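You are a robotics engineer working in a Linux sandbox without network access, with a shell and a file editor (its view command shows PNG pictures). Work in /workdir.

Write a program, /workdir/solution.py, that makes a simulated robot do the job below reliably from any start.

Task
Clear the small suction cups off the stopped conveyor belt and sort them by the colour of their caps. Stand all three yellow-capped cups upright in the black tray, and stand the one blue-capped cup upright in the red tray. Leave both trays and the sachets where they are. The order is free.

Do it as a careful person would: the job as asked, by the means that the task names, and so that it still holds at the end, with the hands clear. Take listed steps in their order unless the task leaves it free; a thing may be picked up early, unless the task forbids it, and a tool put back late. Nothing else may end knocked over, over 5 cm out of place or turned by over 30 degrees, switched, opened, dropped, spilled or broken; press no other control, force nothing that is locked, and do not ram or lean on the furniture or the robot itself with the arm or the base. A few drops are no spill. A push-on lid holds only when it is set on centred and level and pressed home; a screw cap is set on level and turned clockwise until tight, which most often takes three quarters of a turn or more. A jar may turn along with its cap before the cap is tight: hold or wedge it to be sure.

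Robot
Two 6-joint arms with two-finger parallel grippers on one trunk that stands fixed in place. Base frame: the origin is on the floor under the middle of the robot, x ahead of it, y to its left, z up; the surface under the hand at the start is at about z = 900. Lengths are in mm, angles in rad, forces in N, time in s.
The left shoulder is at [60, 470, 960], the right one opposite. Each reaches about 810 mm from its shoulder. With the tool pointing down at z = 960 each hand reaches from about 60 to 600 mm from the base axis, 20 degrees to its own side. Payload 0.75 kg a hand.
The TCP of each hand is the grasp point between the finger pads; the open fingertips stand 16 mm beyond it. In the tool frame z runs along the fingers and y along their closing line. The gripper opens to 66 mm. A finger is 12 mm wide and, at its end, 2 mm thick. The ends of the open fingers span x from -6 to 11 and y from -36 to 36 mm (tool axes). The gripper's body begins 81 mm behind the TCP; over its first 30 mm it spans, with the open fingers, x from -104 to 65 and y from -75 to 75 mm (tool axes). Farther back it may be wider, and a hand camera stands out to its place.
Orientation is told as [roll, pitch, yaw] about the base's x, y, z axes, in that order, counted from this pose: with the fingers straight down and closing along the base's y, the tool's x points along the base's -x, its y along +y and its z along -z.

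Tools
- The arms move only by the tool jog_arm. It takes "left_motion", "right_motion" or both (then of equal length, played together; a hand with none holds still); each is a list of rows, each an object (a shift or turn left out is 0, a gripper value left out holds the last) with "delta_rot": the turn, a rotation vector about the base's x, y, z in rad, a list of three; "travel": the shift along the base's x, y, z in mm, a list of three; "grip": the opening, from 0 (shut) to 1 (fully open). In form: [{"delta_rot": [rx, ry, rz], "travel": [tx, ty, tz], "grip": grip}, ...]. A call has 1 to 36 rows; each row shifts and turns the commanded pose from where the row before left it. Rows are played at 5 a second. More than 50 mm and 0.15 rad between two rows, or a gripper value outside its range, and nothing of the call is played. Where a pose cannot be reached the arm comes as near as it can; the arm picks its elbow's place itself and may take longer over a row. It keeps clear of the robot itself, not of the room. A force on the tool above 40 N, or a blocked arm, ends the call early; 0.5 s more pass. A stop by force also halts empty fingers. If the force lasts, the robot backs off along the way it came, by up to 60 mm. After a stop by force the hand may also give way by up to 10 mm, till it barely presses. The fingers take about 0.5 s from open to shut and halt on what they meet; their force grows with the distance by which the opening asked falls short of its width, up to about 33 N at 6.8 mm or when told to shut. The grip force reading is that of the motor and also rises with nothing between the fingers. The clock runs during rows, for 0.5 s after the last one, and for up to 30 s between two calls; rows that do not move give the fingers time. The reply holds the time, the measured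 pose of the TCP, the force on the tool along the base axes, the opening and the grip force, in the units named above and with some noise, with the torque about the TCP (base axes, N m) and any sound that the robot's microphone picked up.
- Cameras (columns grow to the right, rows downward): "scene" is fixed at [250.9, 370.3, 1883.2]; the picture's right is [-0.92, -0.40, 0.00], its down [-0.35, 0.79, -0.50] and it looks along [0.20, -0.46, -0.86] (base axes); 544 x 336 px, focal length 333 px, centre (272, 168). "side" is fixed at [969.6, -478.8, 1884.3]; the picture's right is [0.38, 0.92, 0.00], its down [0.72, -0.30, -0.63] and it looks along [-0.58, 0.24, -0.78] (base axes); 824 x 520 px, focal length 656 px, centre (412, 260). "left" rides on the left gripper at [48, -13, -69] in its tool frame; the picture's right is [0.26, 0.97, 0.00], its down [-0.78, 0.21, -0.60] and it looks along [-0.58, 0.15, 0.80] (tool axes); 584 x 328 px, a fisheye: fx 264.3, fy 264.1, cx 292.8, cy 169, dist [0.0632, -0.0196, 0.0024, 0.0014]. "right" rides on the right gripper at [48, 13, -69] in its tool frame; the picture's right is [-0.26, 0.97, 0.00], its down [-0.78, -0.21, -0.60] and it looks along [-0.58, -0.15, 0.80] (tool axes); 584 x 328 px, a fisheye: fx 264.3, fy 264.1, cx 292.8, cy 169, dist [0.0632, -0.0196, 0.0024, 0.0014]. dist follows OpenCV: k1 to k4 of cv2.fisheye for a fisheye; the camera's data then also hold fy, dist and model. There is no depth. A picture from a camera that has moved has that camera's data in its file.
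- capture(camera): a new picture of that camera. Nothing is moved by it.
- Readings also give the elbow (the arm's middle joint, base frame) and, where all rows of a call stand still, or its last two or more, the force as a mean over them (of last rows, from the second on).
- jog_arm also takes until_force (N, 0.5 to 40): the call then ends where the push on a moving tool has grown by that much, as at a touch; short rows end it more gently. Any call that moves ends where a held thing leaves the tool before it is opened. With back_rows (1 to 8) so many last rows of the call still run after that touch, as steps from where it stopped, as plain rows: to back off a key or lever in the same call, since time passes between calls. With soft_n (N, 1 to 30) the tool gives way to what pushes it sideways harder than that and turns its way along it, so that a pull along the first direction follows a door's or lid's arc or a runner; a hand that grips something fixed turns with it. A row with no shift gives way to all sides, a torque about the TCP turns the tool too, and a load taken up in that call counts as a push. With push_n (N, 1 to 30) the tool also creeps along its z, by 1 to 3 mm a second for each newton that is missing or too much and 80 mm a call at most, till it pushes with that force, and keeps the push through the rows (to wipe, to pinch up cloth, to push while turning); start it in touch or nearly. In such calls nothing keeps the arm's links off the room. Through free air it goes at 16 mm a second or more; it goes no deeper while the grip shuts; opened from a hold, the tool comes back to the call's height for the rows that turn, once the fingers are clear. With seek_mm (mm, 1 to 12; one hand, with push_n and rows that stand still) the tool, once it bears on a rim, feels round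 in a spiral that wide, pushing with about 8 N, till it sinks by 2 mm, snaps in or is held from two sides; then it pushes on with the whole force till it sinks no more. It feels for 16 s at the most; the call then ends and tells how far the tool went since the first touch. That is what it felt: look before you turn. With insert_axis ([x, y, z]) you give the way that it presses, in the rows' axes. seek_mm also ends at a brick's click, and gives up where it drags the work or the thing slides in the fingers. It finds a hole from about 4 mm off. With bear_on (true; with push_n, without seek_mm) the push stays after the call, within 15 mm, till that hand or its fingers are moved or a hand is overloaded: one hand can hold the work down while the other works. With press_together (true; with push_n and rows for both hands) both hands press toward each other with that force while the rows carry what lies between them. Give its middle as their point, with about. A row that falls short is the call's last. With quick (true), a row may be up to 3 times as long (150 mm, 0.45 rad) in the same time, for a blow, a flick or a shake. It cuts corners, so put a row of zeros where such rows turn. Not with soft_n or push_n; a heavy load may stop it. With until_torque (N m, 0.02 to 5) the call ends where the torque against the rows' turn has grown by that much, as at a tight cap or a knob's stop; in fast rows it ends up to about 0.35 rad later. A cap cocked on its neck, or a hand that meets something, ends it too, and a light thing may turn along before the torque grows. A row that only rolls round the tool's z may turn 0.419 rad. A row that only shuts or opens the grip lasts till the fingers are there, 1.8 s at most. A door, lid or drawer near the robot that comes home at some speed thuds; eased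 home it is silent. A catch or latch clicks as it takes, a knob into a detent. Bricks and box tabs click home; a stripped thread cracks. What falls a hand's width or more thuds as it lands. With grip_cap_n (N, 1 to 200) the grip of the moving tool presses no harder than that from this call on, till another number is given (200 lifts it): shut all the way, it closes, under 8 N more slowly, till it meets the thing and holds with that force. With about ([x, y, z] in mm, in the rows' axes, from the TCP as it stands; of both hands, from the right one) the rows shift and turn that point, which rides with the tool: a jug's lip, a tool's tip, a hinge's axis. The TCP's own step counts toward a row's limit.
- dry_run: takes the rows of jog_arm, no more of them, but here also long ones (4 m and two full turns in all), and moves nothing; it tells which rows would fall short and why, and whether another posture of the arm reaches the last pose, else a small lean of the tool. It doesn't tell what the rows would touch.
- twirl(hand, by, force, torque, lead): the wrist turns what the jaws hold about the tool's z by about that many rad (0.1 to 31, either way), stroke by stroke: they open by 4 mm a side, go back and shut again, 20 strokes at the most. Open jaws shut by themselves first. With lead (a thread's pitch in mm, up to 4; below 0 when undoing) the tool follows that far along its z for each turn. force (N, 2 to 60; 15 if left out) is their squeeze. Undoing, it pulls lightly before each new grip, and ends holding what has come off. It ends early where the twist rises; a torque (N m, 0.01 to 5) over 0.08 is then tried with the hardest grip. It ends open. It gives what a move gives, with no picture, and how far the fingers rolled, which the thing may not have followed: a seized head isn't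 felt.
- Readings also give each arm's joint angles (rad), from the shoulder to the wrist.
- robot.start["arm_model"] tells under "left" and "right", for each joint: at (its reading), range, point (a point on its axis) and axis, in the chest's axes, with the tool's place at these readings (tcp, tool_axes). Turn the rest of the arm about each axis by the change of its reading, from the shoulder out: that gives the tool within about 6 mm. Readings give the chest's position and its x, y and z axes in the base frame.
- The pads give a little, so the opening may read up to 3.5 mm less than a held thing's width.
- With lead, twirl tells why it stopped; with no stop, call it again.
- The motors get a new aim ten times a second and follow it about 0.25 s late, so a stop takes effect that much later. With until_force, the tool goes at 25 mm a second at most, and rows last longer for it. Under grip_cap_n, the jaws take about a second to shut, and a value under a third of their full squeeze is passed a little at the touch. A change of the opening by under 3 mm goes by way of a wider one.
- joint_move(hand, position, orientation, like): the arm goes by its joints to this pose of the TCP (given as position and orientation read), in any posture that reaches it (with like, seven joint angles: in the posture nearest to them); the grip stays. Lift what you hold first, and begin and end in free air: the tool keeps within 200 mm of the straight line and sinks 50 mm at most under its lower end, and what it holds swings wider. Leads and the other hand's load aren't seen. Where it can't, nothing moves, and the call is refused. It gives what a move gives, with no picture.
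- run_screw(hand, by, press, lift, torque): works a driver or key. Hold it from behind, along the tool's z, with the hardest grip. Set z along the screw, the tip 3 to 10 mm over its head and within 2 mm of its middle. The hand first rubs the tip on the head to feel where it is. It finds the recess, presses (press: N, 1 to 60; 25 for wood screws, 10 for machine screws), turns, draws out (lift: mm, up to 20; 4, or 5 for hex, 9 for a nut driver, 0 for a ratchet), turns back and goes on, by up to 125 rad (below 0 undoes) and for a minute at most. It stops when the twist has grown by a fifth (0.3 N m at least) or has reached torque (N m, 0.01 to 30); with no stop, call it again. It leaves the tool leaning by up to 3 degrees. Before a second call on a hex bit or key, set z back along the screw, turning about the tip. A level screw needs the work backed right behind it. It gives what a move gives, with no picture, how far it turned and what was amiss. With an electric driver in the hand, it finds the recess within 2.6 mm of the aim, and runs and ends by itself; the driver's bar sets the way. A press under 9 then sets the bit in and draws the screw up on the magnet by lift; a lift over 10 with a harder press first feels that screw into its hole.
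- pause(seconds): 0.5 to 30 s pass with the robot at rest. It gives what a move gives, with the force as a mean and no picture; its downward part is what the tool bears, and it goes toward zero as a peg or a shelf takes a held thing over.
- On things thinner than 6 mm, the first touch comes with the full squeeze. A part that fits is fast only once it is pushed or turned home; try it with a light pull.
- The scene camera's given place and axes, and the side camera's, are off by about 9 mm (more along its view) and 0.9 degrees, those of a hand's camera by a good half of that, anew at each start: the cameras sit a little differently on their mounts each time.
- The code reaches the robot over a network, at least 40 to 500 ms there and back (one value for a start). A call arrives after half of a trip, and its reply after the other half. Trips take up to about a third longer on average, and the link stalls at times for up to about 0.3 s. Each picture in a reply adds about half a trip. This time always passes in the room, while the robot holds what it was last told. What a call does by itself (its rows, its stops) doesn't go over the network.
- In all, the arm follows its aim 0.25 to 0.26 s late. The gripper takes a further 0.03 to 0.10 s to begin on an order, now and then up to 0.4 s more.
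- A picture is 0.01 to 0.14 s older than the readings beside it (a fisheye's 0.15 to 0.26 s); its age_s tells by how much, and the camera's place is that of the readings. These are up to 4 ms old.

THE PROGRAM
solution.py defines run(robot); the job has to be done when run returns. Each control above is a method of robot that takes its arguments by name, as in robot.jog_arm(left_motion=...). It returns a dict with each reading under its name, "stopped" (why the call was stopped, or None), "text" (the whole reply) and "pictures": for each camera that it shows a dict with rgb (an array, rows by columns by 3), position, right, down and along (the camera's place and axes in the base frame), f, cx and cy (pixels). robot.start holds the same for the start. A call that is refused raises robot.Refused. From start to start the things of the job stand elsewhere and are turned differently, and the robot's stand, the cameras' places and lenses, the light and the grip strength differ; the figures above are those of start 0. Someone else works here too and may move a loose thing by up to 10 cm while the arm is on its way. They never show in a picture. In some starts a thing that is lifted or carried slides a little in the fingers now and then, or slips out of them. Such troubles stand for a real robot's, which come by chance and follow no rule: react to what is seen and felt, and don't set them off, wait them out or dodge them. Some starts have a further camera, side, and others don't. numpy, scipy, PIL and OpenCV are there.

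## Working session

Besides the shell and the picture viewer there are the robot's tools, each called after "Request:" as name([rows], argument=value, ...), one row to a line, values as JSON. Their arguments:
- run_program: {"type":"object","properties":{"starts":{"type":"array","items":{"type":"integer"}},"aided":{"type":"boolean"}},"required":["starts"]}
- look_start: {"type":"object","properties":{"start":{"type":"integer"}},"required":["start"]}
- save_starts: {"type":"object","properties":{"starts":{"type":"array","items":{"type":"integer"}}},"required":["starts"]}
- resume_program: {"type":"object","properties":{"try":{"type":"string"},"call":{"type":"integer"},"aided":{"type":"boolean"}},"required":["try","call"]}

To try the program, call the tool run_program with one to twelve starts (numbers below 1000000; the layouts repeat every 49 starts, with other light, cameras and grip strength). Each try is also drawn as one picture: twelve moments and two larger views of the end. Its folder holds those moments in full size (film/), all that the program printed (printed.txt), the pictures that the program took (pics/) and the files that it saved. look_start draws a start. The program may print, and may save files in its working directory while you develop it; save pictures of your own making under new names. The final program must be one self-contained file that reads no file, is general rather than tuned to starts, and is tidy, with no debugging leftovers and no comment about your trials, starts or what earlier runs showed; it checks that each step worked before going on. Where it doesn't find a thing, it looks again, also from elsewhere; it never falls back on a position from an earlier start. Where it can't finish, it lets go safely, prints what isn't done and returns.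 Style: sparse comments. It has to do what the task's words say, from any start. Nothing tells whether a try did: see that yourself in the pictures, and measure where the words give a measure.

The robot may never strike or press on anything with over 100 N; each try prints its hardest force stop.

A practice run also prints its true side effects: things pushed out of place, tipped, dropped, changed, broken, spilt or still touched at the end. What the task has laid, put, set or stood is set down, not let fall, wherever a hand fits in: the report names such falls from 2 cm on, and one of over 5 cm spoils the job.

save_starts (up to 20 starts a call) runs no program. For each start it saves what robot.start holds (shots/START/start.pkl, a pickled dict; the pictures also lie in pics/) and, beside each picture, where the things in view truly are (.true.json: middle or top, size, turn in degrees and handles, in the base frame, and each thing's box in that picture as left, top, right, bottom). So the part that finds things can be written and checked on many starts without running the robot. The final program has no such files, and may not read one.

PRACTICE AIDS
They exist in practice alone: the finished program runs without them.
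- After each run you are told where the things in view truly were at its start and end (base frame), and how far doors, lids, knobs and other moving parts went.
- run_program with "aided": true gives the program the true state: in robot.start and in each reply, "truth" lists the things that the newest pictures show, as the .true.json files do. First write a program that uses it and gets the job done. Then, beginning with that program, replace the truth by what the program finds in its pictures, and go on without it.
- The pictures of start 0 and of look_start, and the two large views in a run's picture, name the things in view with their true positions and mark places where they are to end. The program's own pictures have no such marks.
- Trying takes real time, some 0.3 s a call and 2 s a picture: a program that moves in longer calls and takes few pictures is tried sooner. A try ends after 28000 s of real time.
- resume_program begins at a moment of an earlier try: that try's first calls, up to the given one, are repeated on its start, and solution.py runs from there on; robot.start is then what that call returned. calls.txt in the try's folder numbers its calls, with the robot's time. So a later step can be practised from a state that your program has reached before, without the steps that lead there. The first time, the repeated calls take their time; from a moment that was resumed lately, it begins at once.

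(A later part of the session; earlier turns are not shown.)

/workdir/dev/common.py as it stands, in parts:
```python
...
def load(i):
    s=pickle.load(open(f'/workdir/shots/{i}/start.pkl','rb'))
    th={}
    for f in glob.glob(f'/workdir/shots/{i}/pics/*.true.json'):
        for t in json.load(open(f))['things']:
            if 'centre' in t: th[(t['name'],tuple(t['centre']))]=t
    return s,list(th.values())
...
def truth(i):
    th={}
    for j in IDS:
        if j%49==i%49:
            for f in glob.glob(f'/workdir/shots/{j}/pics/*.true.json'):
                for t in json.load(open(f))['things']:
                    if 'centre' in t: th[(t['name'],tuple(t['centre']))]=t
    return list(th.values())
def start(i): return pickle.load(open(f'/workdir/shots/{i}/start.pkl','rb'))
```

```bash
cd /workdir; cat dev/lib.py dev/common.py dev/kin.py dev/exphead.py dev/t3.py; cat solution.py
```

```text
import glob
for _f in sorted(glob.glob('/workdir/src/[0-9]*.py')): exec(compile(open(_f).read(),_f,'exec'))
import pickle, json, glob, numpy as np
def load(i):
    s=pickle.load(open(f'/workdir/shots/{i}/start.pkl','rb'))
    th={}
    for f in glob.glob(f'/workdir/shots/{i}/pics/*.true.json'):
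        for t in json.load(open(f))['things']:
            if 'centre' in t: th[(t['name'],tuple(t['centre']))]=t
    return s,list(th.values())
import os
IDS=sorted(int(d) for d in os.listdir('/workdir/shots'))
def truth(i):
    th={}
    for j in IDS:
        if j%49==i%49:
            for f in glob.glob(f'/workdir/shots/{j}/pics/*.true.json'):
                for t in json.load(open(f))['things']:
                    if 'centre' in t: th[(t['name'],tuple(t['centre']))]=t
    return list(th.values())
def start(i): return pickle.load(open(f'/workdir/shots/{i}/start.pkl','rb'))
import numpy as np
from scipy.spatial.transform import Rotation as Ro
R0=np.diag([-1.,1,-1])
def toolR(az,tilt):
    return Ro.from_euler('z',az).as_matrix()@Ro.from_euler('y',-tilt).as_matrix()@R0
J=[0,1,3,4,5,6]
class Kin:
    def __init__(s,m):
        s.at=np.array(m['at'])[J]; s.pt=np.array(m['point'])[J]+[0,0,960]; s.ax=np.array(m['axis'])[J]
        s.ax/=np.linalg.norm(s.ax,axis=1)[:,None]
        s.tcp=np.array(m['tcp'])+[0,0,960]; s.R=Ro.from_matrix(np.array(m['tool_axes']).T).as_matrix()
    def fk(s,q,jac=False):
        R=np.eye(3);t=np.zeros(3);P=[];A=[]
        for p,a,d in zip(s.pt,s.ax,q-s.at):
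            P.append(R@p+t);A.append(R@a)
            Q=Ro.from_rotvec(a*d).as_matrix()
            t=t+R@(p-Q@p); R=R@Q
        x=R@s.tcp+t
        if jac:
            P=np.array(P);A=np.array(A)
            return x,R@s.R,np.vstack([np.cross(A,x-P).T,A.T])
        return x,R@s.R
    def ik(s,p,R,q):
        q=q.copy()
        for _ in range(50):
            x,Q,Jm=s.fk(q,True)
            e=np.r_[p-x,Ro.from_matrix(R@Q.T).as_rotvec()]
            d=np.linalg.solve(Jm,e); q+=d*min(1,0.2/np.abs(d).max())
            if np.abs(d).max()<1e-6:break
        return q
import numpy as np, pickle
from scipy.spatial.transform import Rotation as Ro
R0=np.diag([-1.,1,-1])
SH={'left':np.array([60,470.]),'right':np.array([60,-470.])}
LOG=[]
def toolR(az,tilt):
    return Ro.from_euler('z',az).as_matrix()@Ro.from_euler('y',-tilt).as_matrix()@R0
class X:
    def __init__(s,robot):
        np.set_printoptions(precision=1,suppress=True,linewidth=200)
        s.robot=robot; s.r=robot.start; s.cmd={h:s.pose(h) for h in SH}
        LOG.append(('start',None,robot.start,None))
    def pose(s,h):
        return np.array(s.r[h+'_position']),Ro.from_euler('xyz',s.r[h+'_orientation']).as_matrix()@R0
    def rep(s,h,tag):
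        r=s.r; q,Q=s.pose(h); p,R=s.cmd[h]
        LOG.append((tag,h,r,s.cmd[h]))
        print(tag,h[0],r['t'],'cmd',p,'err',q-p,'rot',np.degrees(Ro.from_matrix(Q@R.T).as_rotvec()),'F',r[h+'_wrist_force'],r[h+'_width'],r['stopped'])
    def move(s,h,p,R,grip=None,step=30,tag='',hold=0,**kw):
        p=np.array(p,float)
        p0,Ra=s.cmd[h]
        d=p-p0; w=Ro.from_matrix(R@Ra.T).as_rotvec()
        n=int(max(1,np.ceil(np.linalg.norm(d)/step-1e-6),np.ceil(np.linalg.norm(w)/0.12)))
        row={'travel':(d/n).tolist(),'delta_rot':(w/n).tolist()}
        if grip is not None: row['grip']=grip
        s.r=s.robot.jog_arm(**{h+'_motion':[row]*n+[{'travel':[0,0,0]}]*hold},**kw)
        s.cmd[h]=(p.copy(),R); s.rep(h,tag)
    def pause(s,h,t=0.5):
        s.r=s.robot.pause(seconds=t); s.rep(h,'   p')
    def cap(s,c):
        r=s.robot.capture(camera=c); LOG.append(('cap',c,r,s.r)); return r
    def save(s):
        pickle.dump(LOG,open('log.pkl','wb'))
from common import *
from lib import *
import lib,sys
from scipy.optimize import minimize
np.set_printoptions(precision=2,suppress=True,linewidth=200)
V=[]
for i in IDS:
    s=start(i)
    for h in HANDS:
        v=tool_view(s['pictures'][h],read_pose(s,h)); V.append((i,h,v,cv2.GaussianBlur(log_brightness(v.rgb),(0,0),1.0)))
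for it in range(4):
    res=[fit_mount([v],66) for _,_,v,_ in V]
    sh=np.array([p-v[2].position for (p,_),v in zip(res,V)]); sc=np.array([s for _,s in res])
    shc=np.array([v[2].axes@d for v,d in zip(V,sh)])
    print('FM',np.array(FM),'mean',sh.mean(0),'std cam',shc.std(0),'max',np.abs(shc).max(0),'score',np.percentile(sc,[0,10,50,100]))
    def cost(x):
        FM[:]=x; edge,inside=finger_outline(66); tot=0
        for (i,h,v,L),d in zip(V,sh):
            px=v.project(edge-d); t=unit(np.gradient(px,axis=1)); n=t[...,::-1]*[1,-1]
            n*=-np.sign(((v.project(inside-d)-px)*n).sum(-1,keepdims=True))
            tot+=np.tanh((sample(L,px+2*n)-sample(L,px-2*n))/0.8).mean()
        return -tot/len(V)
    x0=np.array(FM); r=minimize(cost,x0,method='Nelder-Mead',options={'maxfev':250,'initial_simplex':np.vstack([x0,x0+np.diag([.5,.5,.03,.03,.05,.04,0.001,0.5])])})
    FM[:]=r.x; FM[0]-=sh.mean(0)[0]; FM[1]-=sh.mean(0)[0]; FM[7]-=sh.mean(0)[2]*0; FM[6]=0; print(r.fun)
res=[fit_mount([v],66) for _,_,v,_ in V]; print(FM)
ims=[]
for k in np.argsort([s for _,s in res])[[0,1,2,3,4,5,10,20,40,60,70,79]]:
    i,h,v,L=V[k]; v.position=res[k][0]; im=np.ascontiguousarray(np.uint8(255*np.clip(v.rgb/255,0,1)**0.6))[40:240,130:470]
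    im=cv2.resize(im,None,fx=1.25,fy=1.25)
    for p in v.project(finger_outline(66)[0]).reshape(-1,2): cv2.circle(im,tuple(np.int32(((p-[130,40])+.5)*1.25)),1,(255,0,0),-1)
    cv2.putText(im,f'{i}{h[0]} {res[k][1]:.2f}',(5,20),0,0.6,(0,255,0),2); ims.append(im)
cv2.imwrite('m.png',np.vstack([np.hstack(ims[k:k+4]) for k in range(0,12,4)])[...,::-1])
import numpy as np, pickle
from scipy.spatial.transform import Rotation as Ro
R0=np.diag([-1.,1,-1])
SH={'left':np.array([60,470.]),'right':np.array([60,-470.])}
LOG=[]
def toolR(az,tilt):
    return Ro.from_euler('z',az).as_matrix()@Ro.from_euler('y',-tilt).as_matrix()@R0
class X:
    def __init__(s,robot):
        np.set_printoptions(precision=1,suppress=True,linewidth=200)
        s.robot=robot; s.r=robot.start; s.cmd={h:s.pose(h) for h in SH}
        LOG.append(('start',None,robot.start,None))
    def pose(s,h):
        return np.array(s.r[h+'_position']),Ro.from_euler('xyz',s.r[h+'_orientation']).as_matrix()@R0
    def rep(s,h,tag):
        r=s.r; q,Q=s.pose(h); p,R=s.cmd[h]
        LOG.append((tag,h,r,s.cmd[h]))
        print(tag,h[0],r['t'],'cmd',p,'err',q-p,'rot',np.degrees(Ro.from_matrix(Q@R.T).as_rotvec()),'F',r[h+'_wrist_force'],r[h+'_width'],r['stopped'])
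    def move(s,h,p,R,grip=None,step=30,tag='',hold=0,**kw):
        p=np.array(p,float)
        p0,Ra=s.cmd[h]
        d=p-p0; w=Ro.from_matrix(R@Ra.T).as_rotvec()
        n=int(max(1,np.ceil(np.linalg.norm(d)/step-1e-6),np.ceil(np.linalg.norm(w)/0.12)))
        row={'travel':(d/n).tolist(),'delta_rot':(w/n).tolist()}
        if grip is not None: row['grip']=grip
        s.r=s.robot.jog_arm(**{h+'_motion':[row]*n+[{'travel':[0,0,0]}]*hold},**kw)
        s.cmd[h]=(p.copy(),R); s.rep(h,tag)
    def pause(s,h,t=0.5):
        s.r=s.robot.pause(seconds=t); s.rep(h,'   p')
    def cap(s,c):
        r=s.robot.capture(camera=c); LOG.append(('cap',c,r,s.r)); return r
    def save(s):
        pickle.dump(LOG,open('log.pkl','wb'))
import builtins
def run(robot):
    x=X(robot); z=np.array([0,0,1.])
    def cups(name): return [np.array(t['centre']) for t in x.r['truth'] if name in t['name']]
    x.r=dict(x.r); 
    for h in ('left','right'):
        home=x.cmd[h]
        cs=cups('yellow')
        c=max(cs,key=lambda c:c[0]) if h=='left' else min(cs,key=lambda c:np.linalg.norm(c[:2]-SH[h]))
        r=np.linalg.norm(c[:2]-SH[h]); tilt=0.5
        while np.hypot(r-200*np.sin(tilt),20+200*np.cos(tilt))>592: tilt+=0.02
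        az=np.arctan2(*(c[:2]-SH[h])[::-1]); R=toolR(az,tilt); a=R[:,2]
        g=c-8*a-2.5*R[:,0]+3*z
        x.move(h,g-150*a,R,tag='pre')
        for d in (110,80,50,25,10,0):
            x.move(h,g-d*a,R,step=10,tag=f'd{d}',hold=1); x.cap(h)
        x.move(h,g,R,grip=0.0,tag='shut',hold=2); x.cap(h)
        x.move(h,g+40*z,R,step=10,tag='lift'); x.cap(h)
        x.move(h,g+100*z-20*a,R,step=10,tag='lift')
        sg=1 if h=='left' else -1
        for (px,py) in ((520,30),(520,150),(520,260),(420,300),(620,260),(520,30)):
            p=np.array([px,py*sg,1020.]); 
            x.move(h,p,toolR(np.arctan2(*(p[:2]-SH[h])[::-1]),tilt),tag='carry')
        x.cap('side')
        x.move(h,g+60*z-30*a,R,tag='back')
        x.move(h,g-20*a,R,step=10,tag='back')
        for d in (10,5,0,-4,-8): x.move(h,g-d*a,R,step=10,tag=f'put{d}')
        x.move(h,g-8*a*-1,R,grip=1,tag='open',hold=2)
        x.move(h,g+50*z,R,step=10,tag='up')
        x.move(h,*home,tag='home')
    h='left'; cam=robot.start['pictures']['side']
    al=cam['along']; az=np.arctan2(al[1],al[0])+np.pi/2
    if np.cos(az+0.5)<0: az+=np.pi
    for t in (0.0,0.9):
        x.move(h,[520,200,1080],toolR((az+np.pi)%(2*np.pi)-np.pi,t),tag='show'); x.cap('side'); x.cap('scene')
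    x.save()
import sys
```

View /workdir/start0/pics/000_side.png

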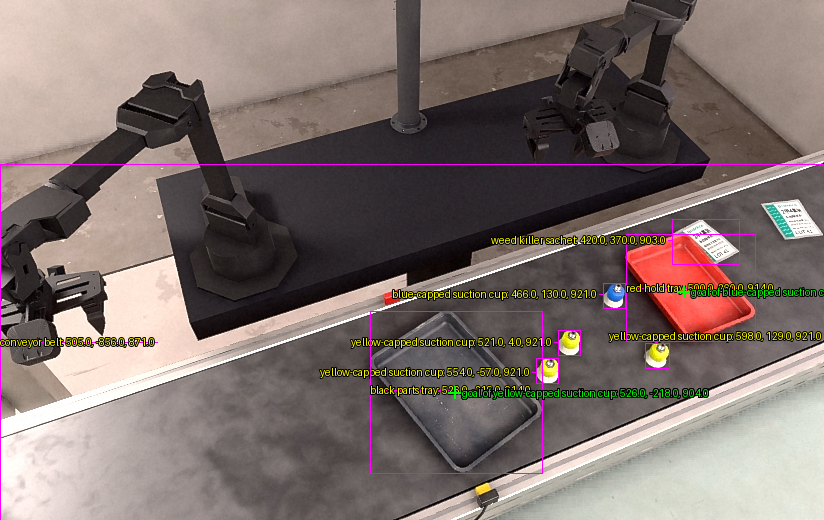

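```bash
cd /workdir; cat runs/007_start3/printed.txt | head -80; ls runs/007_start3/pics; cat dev/a3.py; cat dev/t1.py
```

```text
pre l 2.8 cmd [ 577.1  182.2 1050.4] err [-6.5  2.9 -2.6] rot [-0.1  1.3 -0.6] F [-15.9, 8.8, -4.0] 65.9 None
d110 l 4.5 cmd [ 598.5  170.2 1018.8] err [-4.8  2.7 -2.5] rot [-0.4  1.1 -0.5] F [-17.7, 9.3, -3.3] 65.9 None
d80 l 6.2 cmd [614.6 161.3 995.1] err [-4.   2.3 -3.7] rot [-0.4  1.1 -0.5] F [-18.2, 9.6, -2.2] 65.9 None
d50 l 8.0 cmd [630.7 152.3 971.4] err [-3.8  2.5 -2.2] rot [-0.4  1.1 -0.5] F [-19.3, 10.9, -0.8] 65.9 None
d25 l 9.7 cmd [644.  144.9 951.6] err [-4.2  2.8 -3.4] rot [-0.4  1.1 -0.5] F [-21.8, 10.5, -1.7] 65.9 None
d10 l 11.2 cmd [652.1 140.4 939.8] err [-3.3  2.4 -3.2] rot [-0.5  0.9 -0.4] F [-23.3, 12.1, -2.7] 65.9 None
d0 l 12.5 cmd [657.4 137.4 931.9] err [-3.8  2.7 -3.3] rot [-0.6  0.8 -0.4] F [-25.4, 12.1, -2.9] 65.9 None
shut l 14.2 cmd [657.4 137.4 931.9] err [-3.   2.3 -3. ] rot [-0.6  0.8 -0.5] F [4.6, -2.5, 4.6] 26.7 None
lift l 15.9 cmd [657.4 137.4 971.9] err [ -3.    2.6 -11.7] rot [-0.4  1.3 -0.6] F [-20.1, 10.4, -6.1] 26.7 None
lift l 18.4 cmd [ 646.7  143.4 1047.7] err [-1.9  2.1 -2.6] rot [-0.8  0.7 -0.6] F [-26.4, 15.1, -9.6] 26.7 None
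carry l 20.5 cmd [ 520.   30. 1020.] err [  0.    3.4 -28.6] rot [ 1.2  2.7 -0.4] F [20.8, -19.6, 3.1] 26.7 None
carry l 22.0 cmd [ 520.  150. 1020.] err [ -1.7   1.8 -16.5] rot [ 0.6  2.4 -0.8] F [15.2, -12.5, 1.9] 26.7 None
carry l 23.5 cmd [ 520.  260. 1020.] err [  0.9   2.8 -13.3] rot [ 0.1  2.  -1. ] F [15.9, -7.5, 1.9] 26.7 None
carry l 24.9 cmd [ 420.  300. 1020.] err [-2.5 -1.4 -5.4] rot [-0.1  1.3 -0.5] F [12.5, -3.9, 2.8] 26.7 None
carry l 27.0 cmd [ 620.  260. 1020.] err [-6.1  1.3 -2.5] rot [-0.9  0.5 -0.9] F [-17.2, 5.5, -4.9] 26.7 None
carry l 29.5 cmd [ 520.   30. 1020.] err [ 1.   2.8 -3. ] rot [-0.5  0.9 -0.3] F [-17.7, 15.9, -6.6] 26.7 None
back l 31.6 cmd [ 641.4  146.4 1015.6] err [-2.3  1.1 -4.9] rot [-0.5  0.7 -0.7] F [-25.9, 13.6, -8.9] 26.7 None
back l 33.6 cmd [646.7 143.4 947.7] err [-2.5  1.3  3.6] rot [-0.5  0.6 -0.7] F [3.3, -3.0, 5.9] 26.7 None
put10 l 34.5 cmd [652.1 140.4 939.8] err [-3.7  2.9 -3.6] rot [-0.2  1.1 -0.6] F [-23.6, 12.5, -1.8] 26.7 None
put5 l 35.4 cmd [654.8 138.9 935.8] err [-4.4  3.6 -4. ] rot [-0.2  1.2 -0.7] F [-23.4, 11.5, -1.9] 26.7 None
put0 l 36.3 cmd [657.4 137.4 931.9] err [-3.   2.7 -3.1] rot [-0.4  0.8 -0.7] F [-24.8, 12.0, -2.9] 26.7 None
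put-4 l 37.1 cmd [659.6 136.2 928.7] err [-2.8  3.   0. ] rot [-0.5  0.6 -0.7] F [-25.0, 14.3, -2.2] 26.7 None
put-8 l 38.0 cmd [661.7 135.  925.5] err [-4.1  3.2  3. ] rot [-0.5  0.7 -0.6] F [-30.8, 17.0, 0.7] 26.7 None
open l 39.5 cmd [661.7 135.  925.5] err [-4.   3.1 -1.2] rot [-0.4  1.  -0.7] F [-11.8, 6.0, 1.3] 65.8 None
up l 41.4 cmd [657.4 137.4 981.9] err [ -1.5   1.5 -12.2] rot [-0.1  1.6 -0.8] F [-18.5, 10.0, -6.7] 65.8 None
home l 44.8 cmd [ 273.1   96.7 1120.3] err [  2.8  -3.5 -13.7] rot [ 1.3  0.5 -0.2] F [1.4, -1.1, -7.7] 65.8 None
pre r 47.1 cmd [ 485.2  -72.8 1059.2] err [-5.1 -3.1 -3. ] rot [-0.4  1.4  0.4] F [-15.1, -13.4, -6.5] 65.9 None
d110 r 48.8 cmd [ 500.7  -58.3 1025.3] err [-4.3 -3.5 -4. ] rot [-0.2  1.2  0.5] F [-16.9, -14.4, -6.7] 65.9 None
d80 r 50.5 cmd [512.4 -47.5 999.9] err [-3.1 -3.  -5.6] rot [-0.2  1.2  0.6] F [-17.4, -15.8, -4.9] 65.9 None
d50 r 52.2 cmd [524.  -36.6 974.5] err [-3.3 -4.  -5.1] rot [-0.2  1.3  0.5] F [-18.7, -17.0, -4.0] 65.9 None
d25 r 53.9 cmd [533.7 -27.5 953.3] err [-4.  -4.8 -4.4] rot [-0.2  1.2  0.5] F [-19.2, -18.2, -2.8] 65.9 None
d10 r 55.4 cmd [539.6 -22.1 940.6] err [-4.6 -5.5 -4.9] rot [-0.2  1.3  0.5] F [-20.2, -17.3, -2.6] 65.9 None
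d0 r 56.7 cmd [543.4 -18.5 932.1] err [-4.2 -5.5 -6.2] rot [-0.2  1.3  0.5] F [-20.0, -20.2, -2.3] 65.9 None
shut r 59.0 cmd [543.4 -18.5 932.1] err [-3.1 -4.2 -5.3] rot [-0.2  1.   0.5] F [-5.6, -6.2, 1.2] 0.0 None
lift r 60.7 cmd [543.4 -18.5 972.1] err [-2.1 -2.7 -5.6] rot [-0.1  0.9  0.6] F [-23.1, -21.8, -7.7] 0.0 None
lift r 63.3 cmd [ 535.7  -25.7 1049.1] err [-1.9 -1.3 -3.4] rot [-0.   0.9  0.7] F [-22.6, -20.4, -11.0] 0.0 None
carry r 64.4 cmd [ 520.  -30. 1020.] err [  1.4  -1.4 -23.8] rot [-1.2  2.5  0.1] F [24.6, 22.3, 5.7] 0.0 None
carry r 65.9 cmd [ 520. -150. 1020.] err [ -0.8   0.3 -17.8] rot [-0.6  2.3  0.7] F [17.1, 13.0, 3.5] 0.0 None
carry r 67.4 cmd [ 520. -260. 1020.] err [ -1.3   4.7 -13.3] rot [-0.1  2.1  0.7] F [16.9, 8.1, 2.9] 0.0 None
carry r 68.8 cmd [ 420. -300. 1020.] err [-0.7 -0.3 -4.7] rot [-0.1  1.5  0.3] F [12.6, 4.9, 4.7] 0.0 None
carry r 71.0 cmd [ 620. -260. 1020.] err [-4.2 -0.5 -3.1] rot [0.4 1.1 1.1] F [-21.2, -7.6, -6.8] 0.0 None
carry r 73.5 cmd [ 520.  -30. 1020.] err [-2.1 -2.7 -5.3] rot [-0.2  1.2  0.3] F [-21.8, -20.2, -8.5] 0.0 None
back r 74.6 cmd [ 531.8  -29.3 1017.5] err [-3.3 -0.8 -5.9] rot [0.1 1.  0.5] F [-23.2, -21.4, -9.4] 0.0 None
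back r 76.7 cmd [535.7 -25.7 949.1] err [-1.  -0.9  1.5] rot [0.3 0.5 0.5] F [3.8, 5.1, 6.3] 0.0 None
put10 r 77.5 cmd [539.6 -22.1 940.6] err [-4.1 -3.9 -6.4] rot [-0.3  1.2  0.4] F [-20.4, -17.7, -2.9] 0.0 None
put5 r 78.4 cmd [541.5 -20.3 936.3] err [-4.1 -4.2 -5.4] rot [-0.3  1.2  0.4] F [-20.3, -19.1, -3.4] 0.0 None
put0 r 79.3 cmd [543.4 -18.5 932.1] err [-4.2 -4.5 -5.3] rot [-0.3  1.2  0.4] F [-21.3, -18.9, -2.6] 0.0 None
put-4 r 80.2 cmd [545.  -17.  928.7] err [-3.4 -3.5 -4.9] rot [-0.1  1.   0.4] F [-22.0, -20.5, -3.8] 0.0 None
put-8 r 81.0 cmd [546.5 -15.6 925.3] err [-3.9 -4.1 -5.4] rot [-0.2  1.1  0.4] F [-21.4, -20.0, -3.3] 0.0 None
open r 82.7 cmd [546.5 -15.6 925.3] err [-2.7 -2.3 -4.8] rot [0.1 1.1 0.4] F [-2.9, -2.3, 2.4] 65.9 None
up r 84.6 cmd [543.4 -18.5 982.1] err [ -2.4  -1.4 -22.1] rot [-0.9  2.   0.7] F [-11.4, -10.3, -9.0] 65.9 None
home r 87.4 cmd [ 266.5 -114.6 1094.1] err [ 5.6  4.  -7.3] rot [-0.7  0.1  0.3] F [10.7, 17.2, 6.7] 65.9 None
show l 90.0 cmd [ 520.  200. 1080.] err [-41.6 -15.4   8.6] rot [-0.4  1.   9.1] F [-11.0, 7.8, -4.8] 65.8 None
show l 92.8 cmd [ 520.  200. 1080.] err [-41.  -17.2  -6.4] rot [-3.2  8.1  4.3] F [15.5, -7.9, 3.3] 65.8 None
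000_left.json
000_left.png
000_right.json
000_right.png
000_scene.json
000_scene.png
000_side.json
000_side.png
003_left.json
003_left.png
006_left.json
006_left.png
008_left.json
008_left.png
010_left.json
010_left.png
012_left.json
012_left.png
015_left.json
015_left.png
017_left.json
017_left.png
019_left.json
019_left.png
030_side.json
030_side.png
046_right.json
046_right.png
048_right.json
048_right.png
051_right.json
051_right.png
053_right.json
053_right.png
055_right.json
055_right.png
057_right.json
057_right.png
060_right.json
060_right.png
062_right.json
062_right.png
072_side.json
072_side.png
087_side.json
087_side.png
088_scene.json
088_scene.png
090_side.json
090_side.png
091_scene.json
091_scene.png
from kin import *
import pickle,sys,cv2
np.set_printoptions(precision=1,suppress=True,linewidth=200)
L=pickle.load(open(f'../runs/{sys.argv[1]}/log.pkl','rb'))
ims=[]
for tag,h,r,cmd in L[1:]:
    if tag=='cap':
        if h in('left','right'): ims.append(r['pictures'][h]['rgb'])
        continue
    p=np.array(r[h+'_position']); R=Ro.from_euler('xyz',r[h+'_orientation']).as_matrix()@R0
    cs=[t for t in r['truth'] if 'yellow' in t['name']]
    if not cs: continue
    t=min(cs,key=lambda t:np.linalg.norm(t['centre']-p))
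    print(f'{tag:6}',h[0],p,'ez %.1f'%(p[2]-cmd[0][2]),'cup',t['centre'],t['tilt'],t['yaw'],'in tool',R.T@(t['centre']-p),r[h+'_width'],r[h+'_grasp_force'])
ims=ims[:9]
cv2.imwrite('m.png',np.vstack([np.hstack(ims[k:k+3]) for k in range(0,9,3)])[...,::-1])
from common import *
from lib import *
import time,sys
np.set_printoptions(precision=1,suppress=True,linewidth=200)
from multiprocessing import Pool
cv2.setNumThreads(1)
def one(i):
    out=[]
    s=start(i); th=truth(i)
    for c in ('scene','side'):
        v=View(s['pictures'][c]); errs=[];extra=[];miss=0;sh=[]
        for col in COUNT:
            T=[np.array(t['centre'][:2]) for t in th if col in t['name']]
            F=find_caps(v,col)
            for k,(p,share) in enumerate(F):
                j=int(np.argmin([dist(p,t) for t in T]))
                if k<COUNT[col] and dist(p,T[j])<50: errs.append(p-T[j]); sh.append(share)
                else: extra.append((col,p.round(),round(share,2)))
        errs=np.array(errs); m=errs.mean(0)
        t0=time.time(); o=[]
        for col in ('black','red'):
            T=[t for t in th if col in t['name']]
            r=find_tray(v,np.ones(v.rgb.shape[:2],bool),col)
            if T: e=r.xy-T[0]['centre'][:2]-m; ey=(np.degrees(r.yaw)-T[0]['yaw']+90)%180-90
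            else: e=np.zeros(2);ey=0
            o.append((np.linalg.norm(e),ey,r.score))
        out.append((i,c,len(errs),m,np.abs(errs-m).max(),min(sh),max(sh),extra,o,time.time()-t0))
    return out
R=sum(Pool(2).map(one,IDS[:int(sys.argv[1])]),[])
for i,c,n,m,sp,lo,hi,extra,o,t in R:
    if n!=4 or extra or sp>7 or o[0][0]>17 or o[1][0]>17 or abs(o[0][1])>4 or abs(o[1][1])>4 or o[0][2]<0.4: print(i,c,n,m,round(sp,1),round(lo,2),extra,np.round(o,2).tolist(),round(t,1))
print('shift',np.percentile([np.linalg.norm(r[3]) for r in R],[50,90,100]),'share',np.round([min(r[5] for r in R),max(r[6] for r in R)],2).tolist())
o=np.array([r[8] for r in R]); print(np.percentile(np.abs(o),[0,10,50,90,100],axis=0).round(2).reshape(5,-1).tolist())
```

```bash
cd /workdir/dev; python3 a3.py 007_start3 | head -30; python3 -c "
import pickle
L=pickle.load(open('../runs/007_start3/log.pkl','rb'))
s=L[0][2]
print(s.keys()); print(s['truth']); print({k:v for k,v in s['pictures']['left'].items() if k!='rgb'})
"
```

```text
pre    l [ 570.6  185.1 1047.8] ez -2.6 cup [660.0, 136.0, 921.0] 0 112.0 in tool [ -5.9   3.2 162.6] 65.9 0.0
d110   l [ 593.7  172.9 1016.3] ez -2.5 cup [660.0, 136.0, 921.0] 0 112.0 in tool [ -3.2   2.1 121.8] 65.9 0.0
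d80    l [610.6 163.6 991.4] ez -3.7 cup [660.0, 136.0, 921.0] 0 112.0 in tool [-2.8  1.5 90.3] 65.9 0.0
d50    l [626.9 154.8 969.2] ez -2.2 cup [660.0, 136.0, 921.0] 0 112.0 in tool [-1.4  0.7 61.4] 65.9 0.0
d25    l [639.8 147.7 948.2] ez -3.4 cup [660.0, 136.0, 921.0] 0 112.0 in tool [-2.3  0.2 35.8] 65.9 0.0
d10    l [648.8 142.8 936.6] ez -3.2 cup [660.0, 136.0, 921.0] 0 112.0 in tool [-1.  -0.2 20.3] 65.9 0.0
d0     l [653.6 140.1 928.6] ez -3.3 cup [660.0, 136.0, 921.0] 0 112.0 in tool [-1.4 -0.3 10.7] 65.9 0.0
shut   l [654.4 139.7 928.9] ez -3.0 cup [662.0, 137.0, 922.0] 0 112.0 in tool [-2.1  1.5 10.3] 26.7 32.8
lift   l [654.4 140.  960.2] ez -11.7 cup [661.0, 138.0, 953.0] 0 112.0 in tool [-1.1  1.7  9.8] 26.7 32.9
lift   l [ 644.8  145.5 1045.1] ez -2.6 cup [652.0, 143.0, 1038.0] 0 112.0 in tool [-1.6  1.5 10.2] 26.7 33.0
carry  l [520.   33.4 991.4] ez -28.6 cup [526.0, 31.0, 983.0] 2 97.0 in tool [-0.1  2.6 10.3] 26.7 32.0
carry  l [ 518.3  151.8 1003.5] ez -16.5 cup [525.0, 149.0, 996.0] 2 106.0 in tool [-1.4  1.7 10.2] 26.7 32.6
carry  l [ 520.9  262.8 1006.7] ez -13.3 cup [528.0, 260.0, 999.0] 1 116.0 in tool [-1.6  0.6 10.7] 26.7 32.7
carry  l [ 417.5  298.6 1014.6] ez -5.4 cup [425.0, 297.0, 1007.0] 1 115.0 in tool [-1.4  1.9 10.5] 26.7 33.0
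carry  l [ 613.9  261.3 1017.5] ez -2.5 cup [621.0, 259.0, 1011.0] 0 120.0 in tool [-1.9  0.6  9.7] 26.7 32.6
carry  l [ 521.    32.8 1017. ] ez -3.0 cup [528.0, 30.0, 1009.0] 0 97.0 in tool [-0.7  3.  10.6] 26.7 32.6
back   l [ 639.1  147.5 1010.7] ez -4.9 cup [646.0, 145.0, 1004.0] 0 112.0 in tool [-1.7  1.4  9.7] 26.7 32.7
back   l [644.2 144.7 951.3] ez 3.6 cup [651.0, 142.0, 944.0] 1 112.0 in tool [-1.3  1.1 10.2] 26.7 32.5
put10  l [648.4 143.3 936.2] ez -3.6 cup [656.0, 141.0, 929.0] 1 112.0 in tool [-1.9  1.9 10.4] 26.7 32.8
put5   l [650.4 142.5 931.8] ez -4.0 cup [658.0, 140.0, 925.0] 1 112.0 in tool [-2.2  1.7 10.1] 26.7 32.2
put0   l [654.4 140.1 928.8] ez -3.1 cup [662.0, 138.0, 922.0] 0 112.0 in tool [-2.  2. 10.] 26.7 32.6
put-4  l [656.8 139.2 928.7] ez 0.0 cup [664.0, 137.0, 922.0] 0 112.0 in tool [-1.8  1.8  9.8] 26.7 32.8
put-8  l [657.6 138.2 928.5] ez 3.0 cup [665.0, 136.0, 922.0] 1 112.0 in tool [-2.   1.8  9.7] 26.7 32.2
open   l [657.7 138.1 924.3] ez -1.2 cup [664.0, 136.0, 921.0] 0 112.0 in tool [-3.2  1.4  6.5] 65.8 0.0
up     l [655.9 138.9 969.7] ez -12.2 cup [664.0, 136.0, 921.0] 0 112.0 in tool [22.1  2.3 44.2] 65.8 0.0
home   l [ 275.9   93.2 1106.6] ez -13.7 cup [473.0, 53.0, 921.0] 0 -107.0 in tool [-200.4  -44.8  180.9] 65.8 0.1
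pre    r [ 480.1  -75.9 1056.2] ez -3.0 cup [545.0, -17.0, 921.0] 0 24.0 in tool [ -6.   -3.4 161. ] 65.9 0.0
d110   r [ 496.4  -61.8 1021.3] ez -4.0 cup [545.0, -17.0, 921.0] 0 24.0 in tool [ -4.8  -2.2 120. ] 65.9 0.0
d80    r [509.3 -50.5 994.3] ez -5.6 cup [483.0, -8.0, 921.0] 0 21.0 in tool [29.4 48.  68.6] 65.9 0.1
d50    r [520.7 -40.6 969.4] ez -5.1 cup [469.0, -6.0, 921.0] 0 22.0 in tool [37.  60.1 35.1] 65.9 0.0
dict_keys(['stopped', 'text', 't', 'left_position', 'left_orientation', 'left_wrist_force', 'left_torque', 'left_width', 'left_grasp_force', 'left_joint angles', 'left_elbow', 'right_position', 'right_orientation', 'right_wrist_force', 'right_torque', 'right_width', 'right_grasp_force', 'right_joint angles', 'right_elbow', 'chest position', 'chest axes', 'truth', 'pictures', 'arm_model'])
[{'name': 'yellow-capped suction cup', 'centre': [545.0, -17.0, 921.0], 'size': [36.0, 36.0, 43.0], 'yaw': 24.0, 'tilt': 0, 'foot_top_z': [900.0, 943.0]}, {'name': 'black parts tray', 'top': [534.0, -180.0, 904.0], 'size': [154.0, 224.0], 'yaw': 103.0}, {'name': 'yellow-capped suction cup', 'centre': [473.0, 53.0, 921.0], 'size': [36.0, 36.0, 43.0], 'yaw': -107.0, 'tilt': 0, 'foot_top_z': [900.0, 943.0]}, {'name': 'yellow-capped suction cup', 'centre': [660.0, 136.0, 921.0], 'size': [36.0, 36.0, 43.0], 'yaw': 112.0, 'tilt': 0, 'foot_top_z': [900.0, 943.0]}, {'name': 'blue-capped suction cup', 'centre': [470.0, 140.0, 921.0], 'size': [36.0, 36.0, 43.0], 'yaw': 85.0, 'tilt': 0, 'foot_top_z': [900.0, 943.0]}, {'name': 'red hold tray', 'top': [500.0, 260.0, 904.0], 'size': [124.0, 184.0], 'yaw': 90.0}, {'name': 'black parts tray', 'centre': [534.0, -180.0, 914.0], 'size': [170.0, 240.0, 28.0], 'yaw': 103.0, 'tilt': 0, 'foot_top_z': [900.0, 928.0]}, {'name': 'red hold tray',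 'centre': [500.0, 260.0, 914.0], 'size': [140.0, 200.0, 28.0], 'yaw': 90.0, 'tilt': 0, 'foot_top_z': [900.0, 928.0]}, {'name': 'weed killer sachet', 'centre': [420.0, 370.0, 903.0], 'size': [96.0, 79.0, 6.0], 'yaw': -172.0, 'tilt': 0, 'foot_top_z': [900.0, 906.0]}]
{'position': array([ 226.4,   83.2, 1190.4]), 'right': array([-0.2521,  0.9676,  0.0107]), 'down': array([0.7809, 0.1969, 0.5928]), 'along': array([ 0.5716,  0.1578, -0.8052]), 'f': 264.3, 'cx': 292.8, 'cy': 169.0, 'fy': 264.1, 'dist': array([ 0.0632, -0.0196,  0.0024,  0.0014]), 'model': 'fisheye', 'age_s': 0.196}
```

View /workdir/dev/m.png

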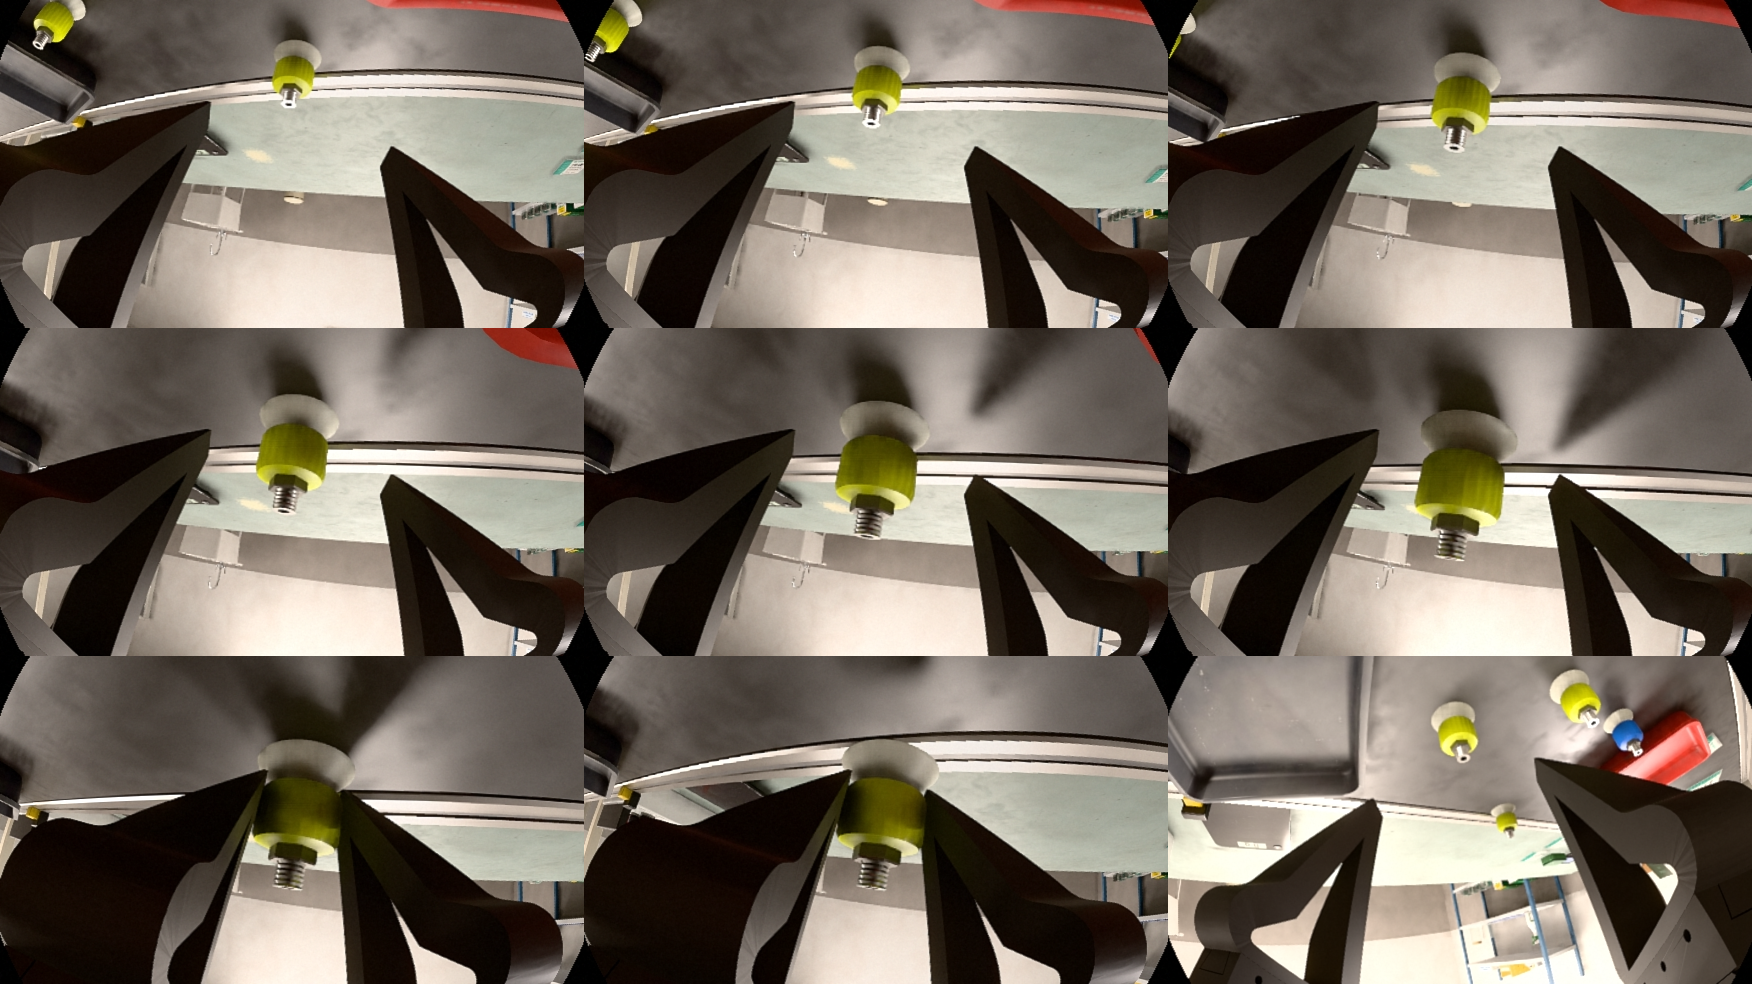

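```bash
cd /workdir/dev; python3 -c "
from common import *
np.set_printoptions(precision=0,suppress=True,linewidth=200)
names={}
for i in range(49):
    th=truth(i); s=start(i)
    for t in th: names.setdefault(t['name'],[]).append(t['centre'])
    print(i,[ (t['name'][:6],np.array(t['centre'][:2]).tolist()) for t in th if 'sachet' in t['name']], s['pictures']['scene']['position'], s['pictures']['side']['position'],np.array(s['left_position']),np.array(s['right_position']))
for n,v in names.items(): v=np.array(v); print(n,len(v),v.min(0),v.max(0))
print(start(0)['arm_model']['left'])
"
```

```text
0 [('weed k', [420.0, 370.0])] [ 251.  370. 1883.] [ 970. -479. 1884.] [ 276.   91. 1094.] [ 322. -724. 1082.]
1 [('weed k', [420.0, 420.0]), ('weed k', [467.0, -1074.0])] [1087. -558. 1850.] [ 345.  793. 1617.] [ 270.  107. 1094.] [ 340. -705. 1082.]
2 [('weed k', [420.0, 420.0])] [ 712. -402. 1648.] [ 582.  628. 1647.] [ 307.  176. 1123.] [ 280.  -77. 1119.]
3 [('weed k', [420.0, 370.0])] [1062. -330. 1471.] [1010.  451. 1470.] [ 273.   97. 1120.] [ 266. -115. 1094.]
4 [('weed k', [420.0, 420.0])] [1171. -311. 1948.] [ 398. -876. 1824.] [ 308.  177. 1118.] [ 283.  -64. 1094.]
5 [('weed k', [470.0, 320.0])] [ 738. -642. 1580.] [ 728.  554. 1590.] [ 281.   73. 1094.] [ 307. -177. 1136.]
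6 [('weed k', [420.0, 370.0])] [ 967.  402. 1505.] [1377. -147. 1695.] [ 280.   77. 1093.] [ 297. -193. 1133.]
7 [('weed k', [420.0, 370.0])] [ 872. -305. 1772.] [1176.  130. 2050.] [ 266.  116. 1094.] [ 272. -102. 1094.]
8 [('weed k', [470.0, 320.0])] [1054.  186. 1620.] [ 903. -451. 1664.] [ 285.   53. 1093.] [ 300. -190. 1118.]
9 [('weed k', [420.0, 320.0])] [ 886. -272. 1705.] [ 497.  478. 1705.] [ 282.   70. 1093.] [ 316. -161. 1094.]
10 [('weed k', [420.0, 420.0]), ('weed k', [467.0, -1074.0])] [ 401. -948. 1754.] [1081.  440. 1752.] [ 312.  169. 1127.] [ 344. -701. 1085.]
11 [('weed k', [420.0, 370.0])] [ 619. -541. 1715.] [1090. -324. 2047.] [ 260.  130. 1094.] [ 260. -128. 1094.]
12 [('weed k', [420.0, 370.0])] [ 882.  506. 1564.] [ 690. -421. 1728.] [ 277.   86. 1094.] [ 311. -170. 1094.]
13 [('weed k', [420.0, 370.0])] [ 793.  716. 1532.] [1055.   -6. 1755.] [ 278.   82. 1094.] [ 302. -185. 1095.]
14 [('weed k', [420.0, 470.0])] [1011. -324. 1473.] [ 619.  806. 1473.] [ 337.  248. 1095.] [ 274.  -95. 1094.]
15 [('weed k', [420.0, 320.0])] [ 703. -483. 1693.] [ 321.  659. 1504.] [ 285.   56. 1093.] [ 299. -191. 1095.]
16 [('weed k', [420.0, 320.0])] [ 821.  420. 1645.] [ 658. -521. 1753.] [ 282.   66. 1094.] [ 312. -168. 1095.]
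17 [('weed k', [420.0, 370.0])] [ 908.  507. 1792.] [ 638. -915. 1806.] [ 271.  104. 1131.] [ 320. -726. 1082.]
18 [('weed k', [420.0, 420.0]), ('weed k', [435.0, 620.0])] [1142.  -39. 1490.] [1236.  679. 1666.] [ 313.  167. 1094.] [ 276.  -90. 1094.]
19 [('weed k', [420.0, 270.0])] [ 949.  559. 1909.] [ 372.  446. 1692.] [ 285.   54. 1094.] [ 344. -238. 1095.]
20 [('weed k', [420.0, 420.0])] [ 743.  795. 1481.] [ 940. -365. 1617.] [ 310.  171. 1095.] [ 267. -114. 1094.]
21 [('weed k', [420.0, 370.0])] [1179. -225. 1521.] [ 402.  763. 1520.] [ 260.  128. 1094.] [ 267. -115. 1095.]
22 [('weed k', [420.0, 320.0])] [1083. -216. 1894.] [ 711.  352. 1893.] [ 272.  100. 1094.] [ 306. -740. 1083.]
23 [('weed k', [420.0, 420.0])] [ 579. -530. 1684.] [ 875.  703. 1521.] [ 312.  169. 1095.] [ 284.  -60. 1094.]
24 [('weed k', [420.0, 370.0])] [ 932. -132. 1789.] [ 617.  532. 1788.] [ 271.  104. 1094.] [ 264. -119. 1115.]
25 [('weed k', [420.0, 370.0])] [ 877. -312. 1685.] [ 872.  668. 1942.] [ 281.   72. 1123.] [ 305. -180. 1095.]
26 [('weed k', [420.0, 370.0])] [ 539. -567. 1681.] [1028. -138. 1651.] [ 270.  106. 1094.] [ 304. -182. 1094.]
27 [('weed k', [420.0, 420.0])] [ 735.  492. 1708.] [ 504. -465. 1708.] [ 301.  186. 1095.] [ 263. -122. 1094.]
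28 [('weed k', [420.0, 370.0])] [ 676.  542. 1618.] [ 886. -505. 1588.] [ 279.   79. 1094.] [ 312. -168. 1095.]
29 [('weed k', [420.0, 320.0])] [1025. -518. 1528.] [ 660.  624. 1528.] [ 282.   68. 1094.] [ 314. -164. 1094.]
30 [('weed k', [420.0, 370.0])] [ 868. -636. 1518.] [1234. -152. 1518.] [ 277.   86. 1094.] [ 269. -108. 1094.]
31 [('weed k', [420.0, 470.0])] [1159.  -41. 1495.] [ 558.  637. 1692.] [ 333.  253. 1094.] [ 278.  -82. 1094.]
32 [('weed k', [420.0, 370.0])] [1221. -416. 1686.] [  229. -1015.  1612.] [ 265.  118. 1094.] [ 319. -727. 1083.]
33 [('weed k', [420.0, 370.0])] [ 375.  529. 1697.] [ 531. -503. 1693.] [ 265.  118. 1094.] [ 314. -164. 1094.]
34 [('weed k', [470.0, 370.0])] [ 933.  468. 1601.] [1100. -245. 1602.] [ 265.  120. 1095.] [ 311. -170. 1094.]
35 [('weed k', [420.0, 370.0])] [1034. -149. 1571.] [1186. -590. 2271.] [ 275.   93. 1093.] [ 272. -100. 1094.]
36 [('weed k', [420.0, 370.0])] [ 851. -453. 1680.] [1019.  156. 1679.] [ 264.  120. 1095.] [ 265. -118. 1094.]
37 [('weed k', [420.0, 370.0])] [ 681.  612. 1579.] [ 703. -594. 1608.] [ 264.  120. 1094.] [ 273.  -97. 1093.]
38 [('weed k', [420.0, 370.0])] [ 921.  457. 1589.] [1082. -266. 1590.] [ 267.  113. 1094.] [ 269. -110. 1126.]
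39 [('weed k', [420.0, 420.0])] [ 563. -480. 1693.] [1314. -531. 2260.] [ 262.  125. 1094.] [ 280.  -74. 1094.]
40 [('weed k', [420.0, 420.0])] [ 923.  443. 1628.] [ 842. -451. 1628.] [ 310.  172. 1094.] [ 268. -112. 1126.]
41 [('weed k', [420.0, 420.0])] [ 838.  534. 1622.] [ 535. -570. 1623.] [ 263.  122. 1118.] [ 274.  -93. 1094.]
42 [('weed k', [420.0, 370.0])] [ 728.  431. 1720.] [ 765. -407. 1721.] [ 263.  123. 1094.] [ 261. -125. 1095.]
43 [('weed k', [420.0, 370.0])] [1065.  -20. 1619.] [ 766.  625. 1510.] [ 264.  120. 1122.] [ 275.  -92. 1094.]
44 [('weed k', [420.0, 270.0])] [ 729. -767. 1594.] [1214.  194. 1594.] [ 284.   58. 1094.] [ 301. -188. 1095.]
45 [('weed k', [420.0, 420.0]), ('weed k', [467.0, -1074.0])] [ 970.  483. 1807.] [1233. -342. 1809.] [ 315.  163. 1095.] [ 339. -706. 1083.]
46 [('weed k', [420.0, 270.0])] [ 885. -324. 1709.] [ 490.  427. 1708.] [ 281.   73. 1094.] [ 334. -251. 1095.]
47 [('weed k', [420.0, 370.0])] [ 711. -424. 1693.] [ 849.  559. 1526.] [ 269.  109. 1095.] [ 315. -162. 1094.]
48 [('weed k', [470.0, 420.0])] [1275.  557. 1825.] [1036. -323. 1605.] [ 315.  164. 1094.] [ 272. -102. 1094.]
yellow-capped suction cup 147 [ 467. -149.  921.] [696. 227. 921.]
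blue-capped suction cup 49 [466. -20. 921.] [581. 190. 921.]
conveyor belt 9 [ 505. -906.  871.] [ 555. -806.  871.]
red hold tray 49 [482. 160. 914.] [619. 382. 915.]
weed killer sachet 53 [  420. -1074.   903.] [470. 620. 903.]
black parts tray 49 [ 466. -323.  914.] [ 601. -108.  915.]
{'at': [1.05331, 0.30072, 0.0, 1.05331, 0.00035, 1.79926, 1.05016], 'range': [[-3.05433, 3.05433], [-1.81514, 1.22173], [0.0, 0.0], [0.03491, 3.10669], [-3.05433, 3.05433], [-1.8326, 2.19911], [-3.05433, 3.05433]], 'point': [[60.0, 470.0, -48.1], [60.0, 470.0, 0.0], [60.0, 470.0, 0.0], [132.1, 343.3, 268.9], [228.7, 173.6, 311.9], [277.0, 88.7, 333.4], [276.4, 89.7, 228.7]], 'axis': [[0.0, 0.0, -1.0], [0.8691, 0.4947, 0.0], [0.0, 0.0, 0.0], [0.8691, 0.4947, 0.0], [-0.4831, 0.8488, -0.215], [0.8691, 0.4946, -0.0003], [0.0061, -0.01, 0.9999]], 'slides': [False, False, False, False, False, False, False], 'tcp': [275.9, 90.7, 133.7], 'tool_axes': [[-1.0, 0.0024, 0.0053], [0.0024, 0.9999, 0.01], [-0.0053, 0.01, -0.9999]]}
```

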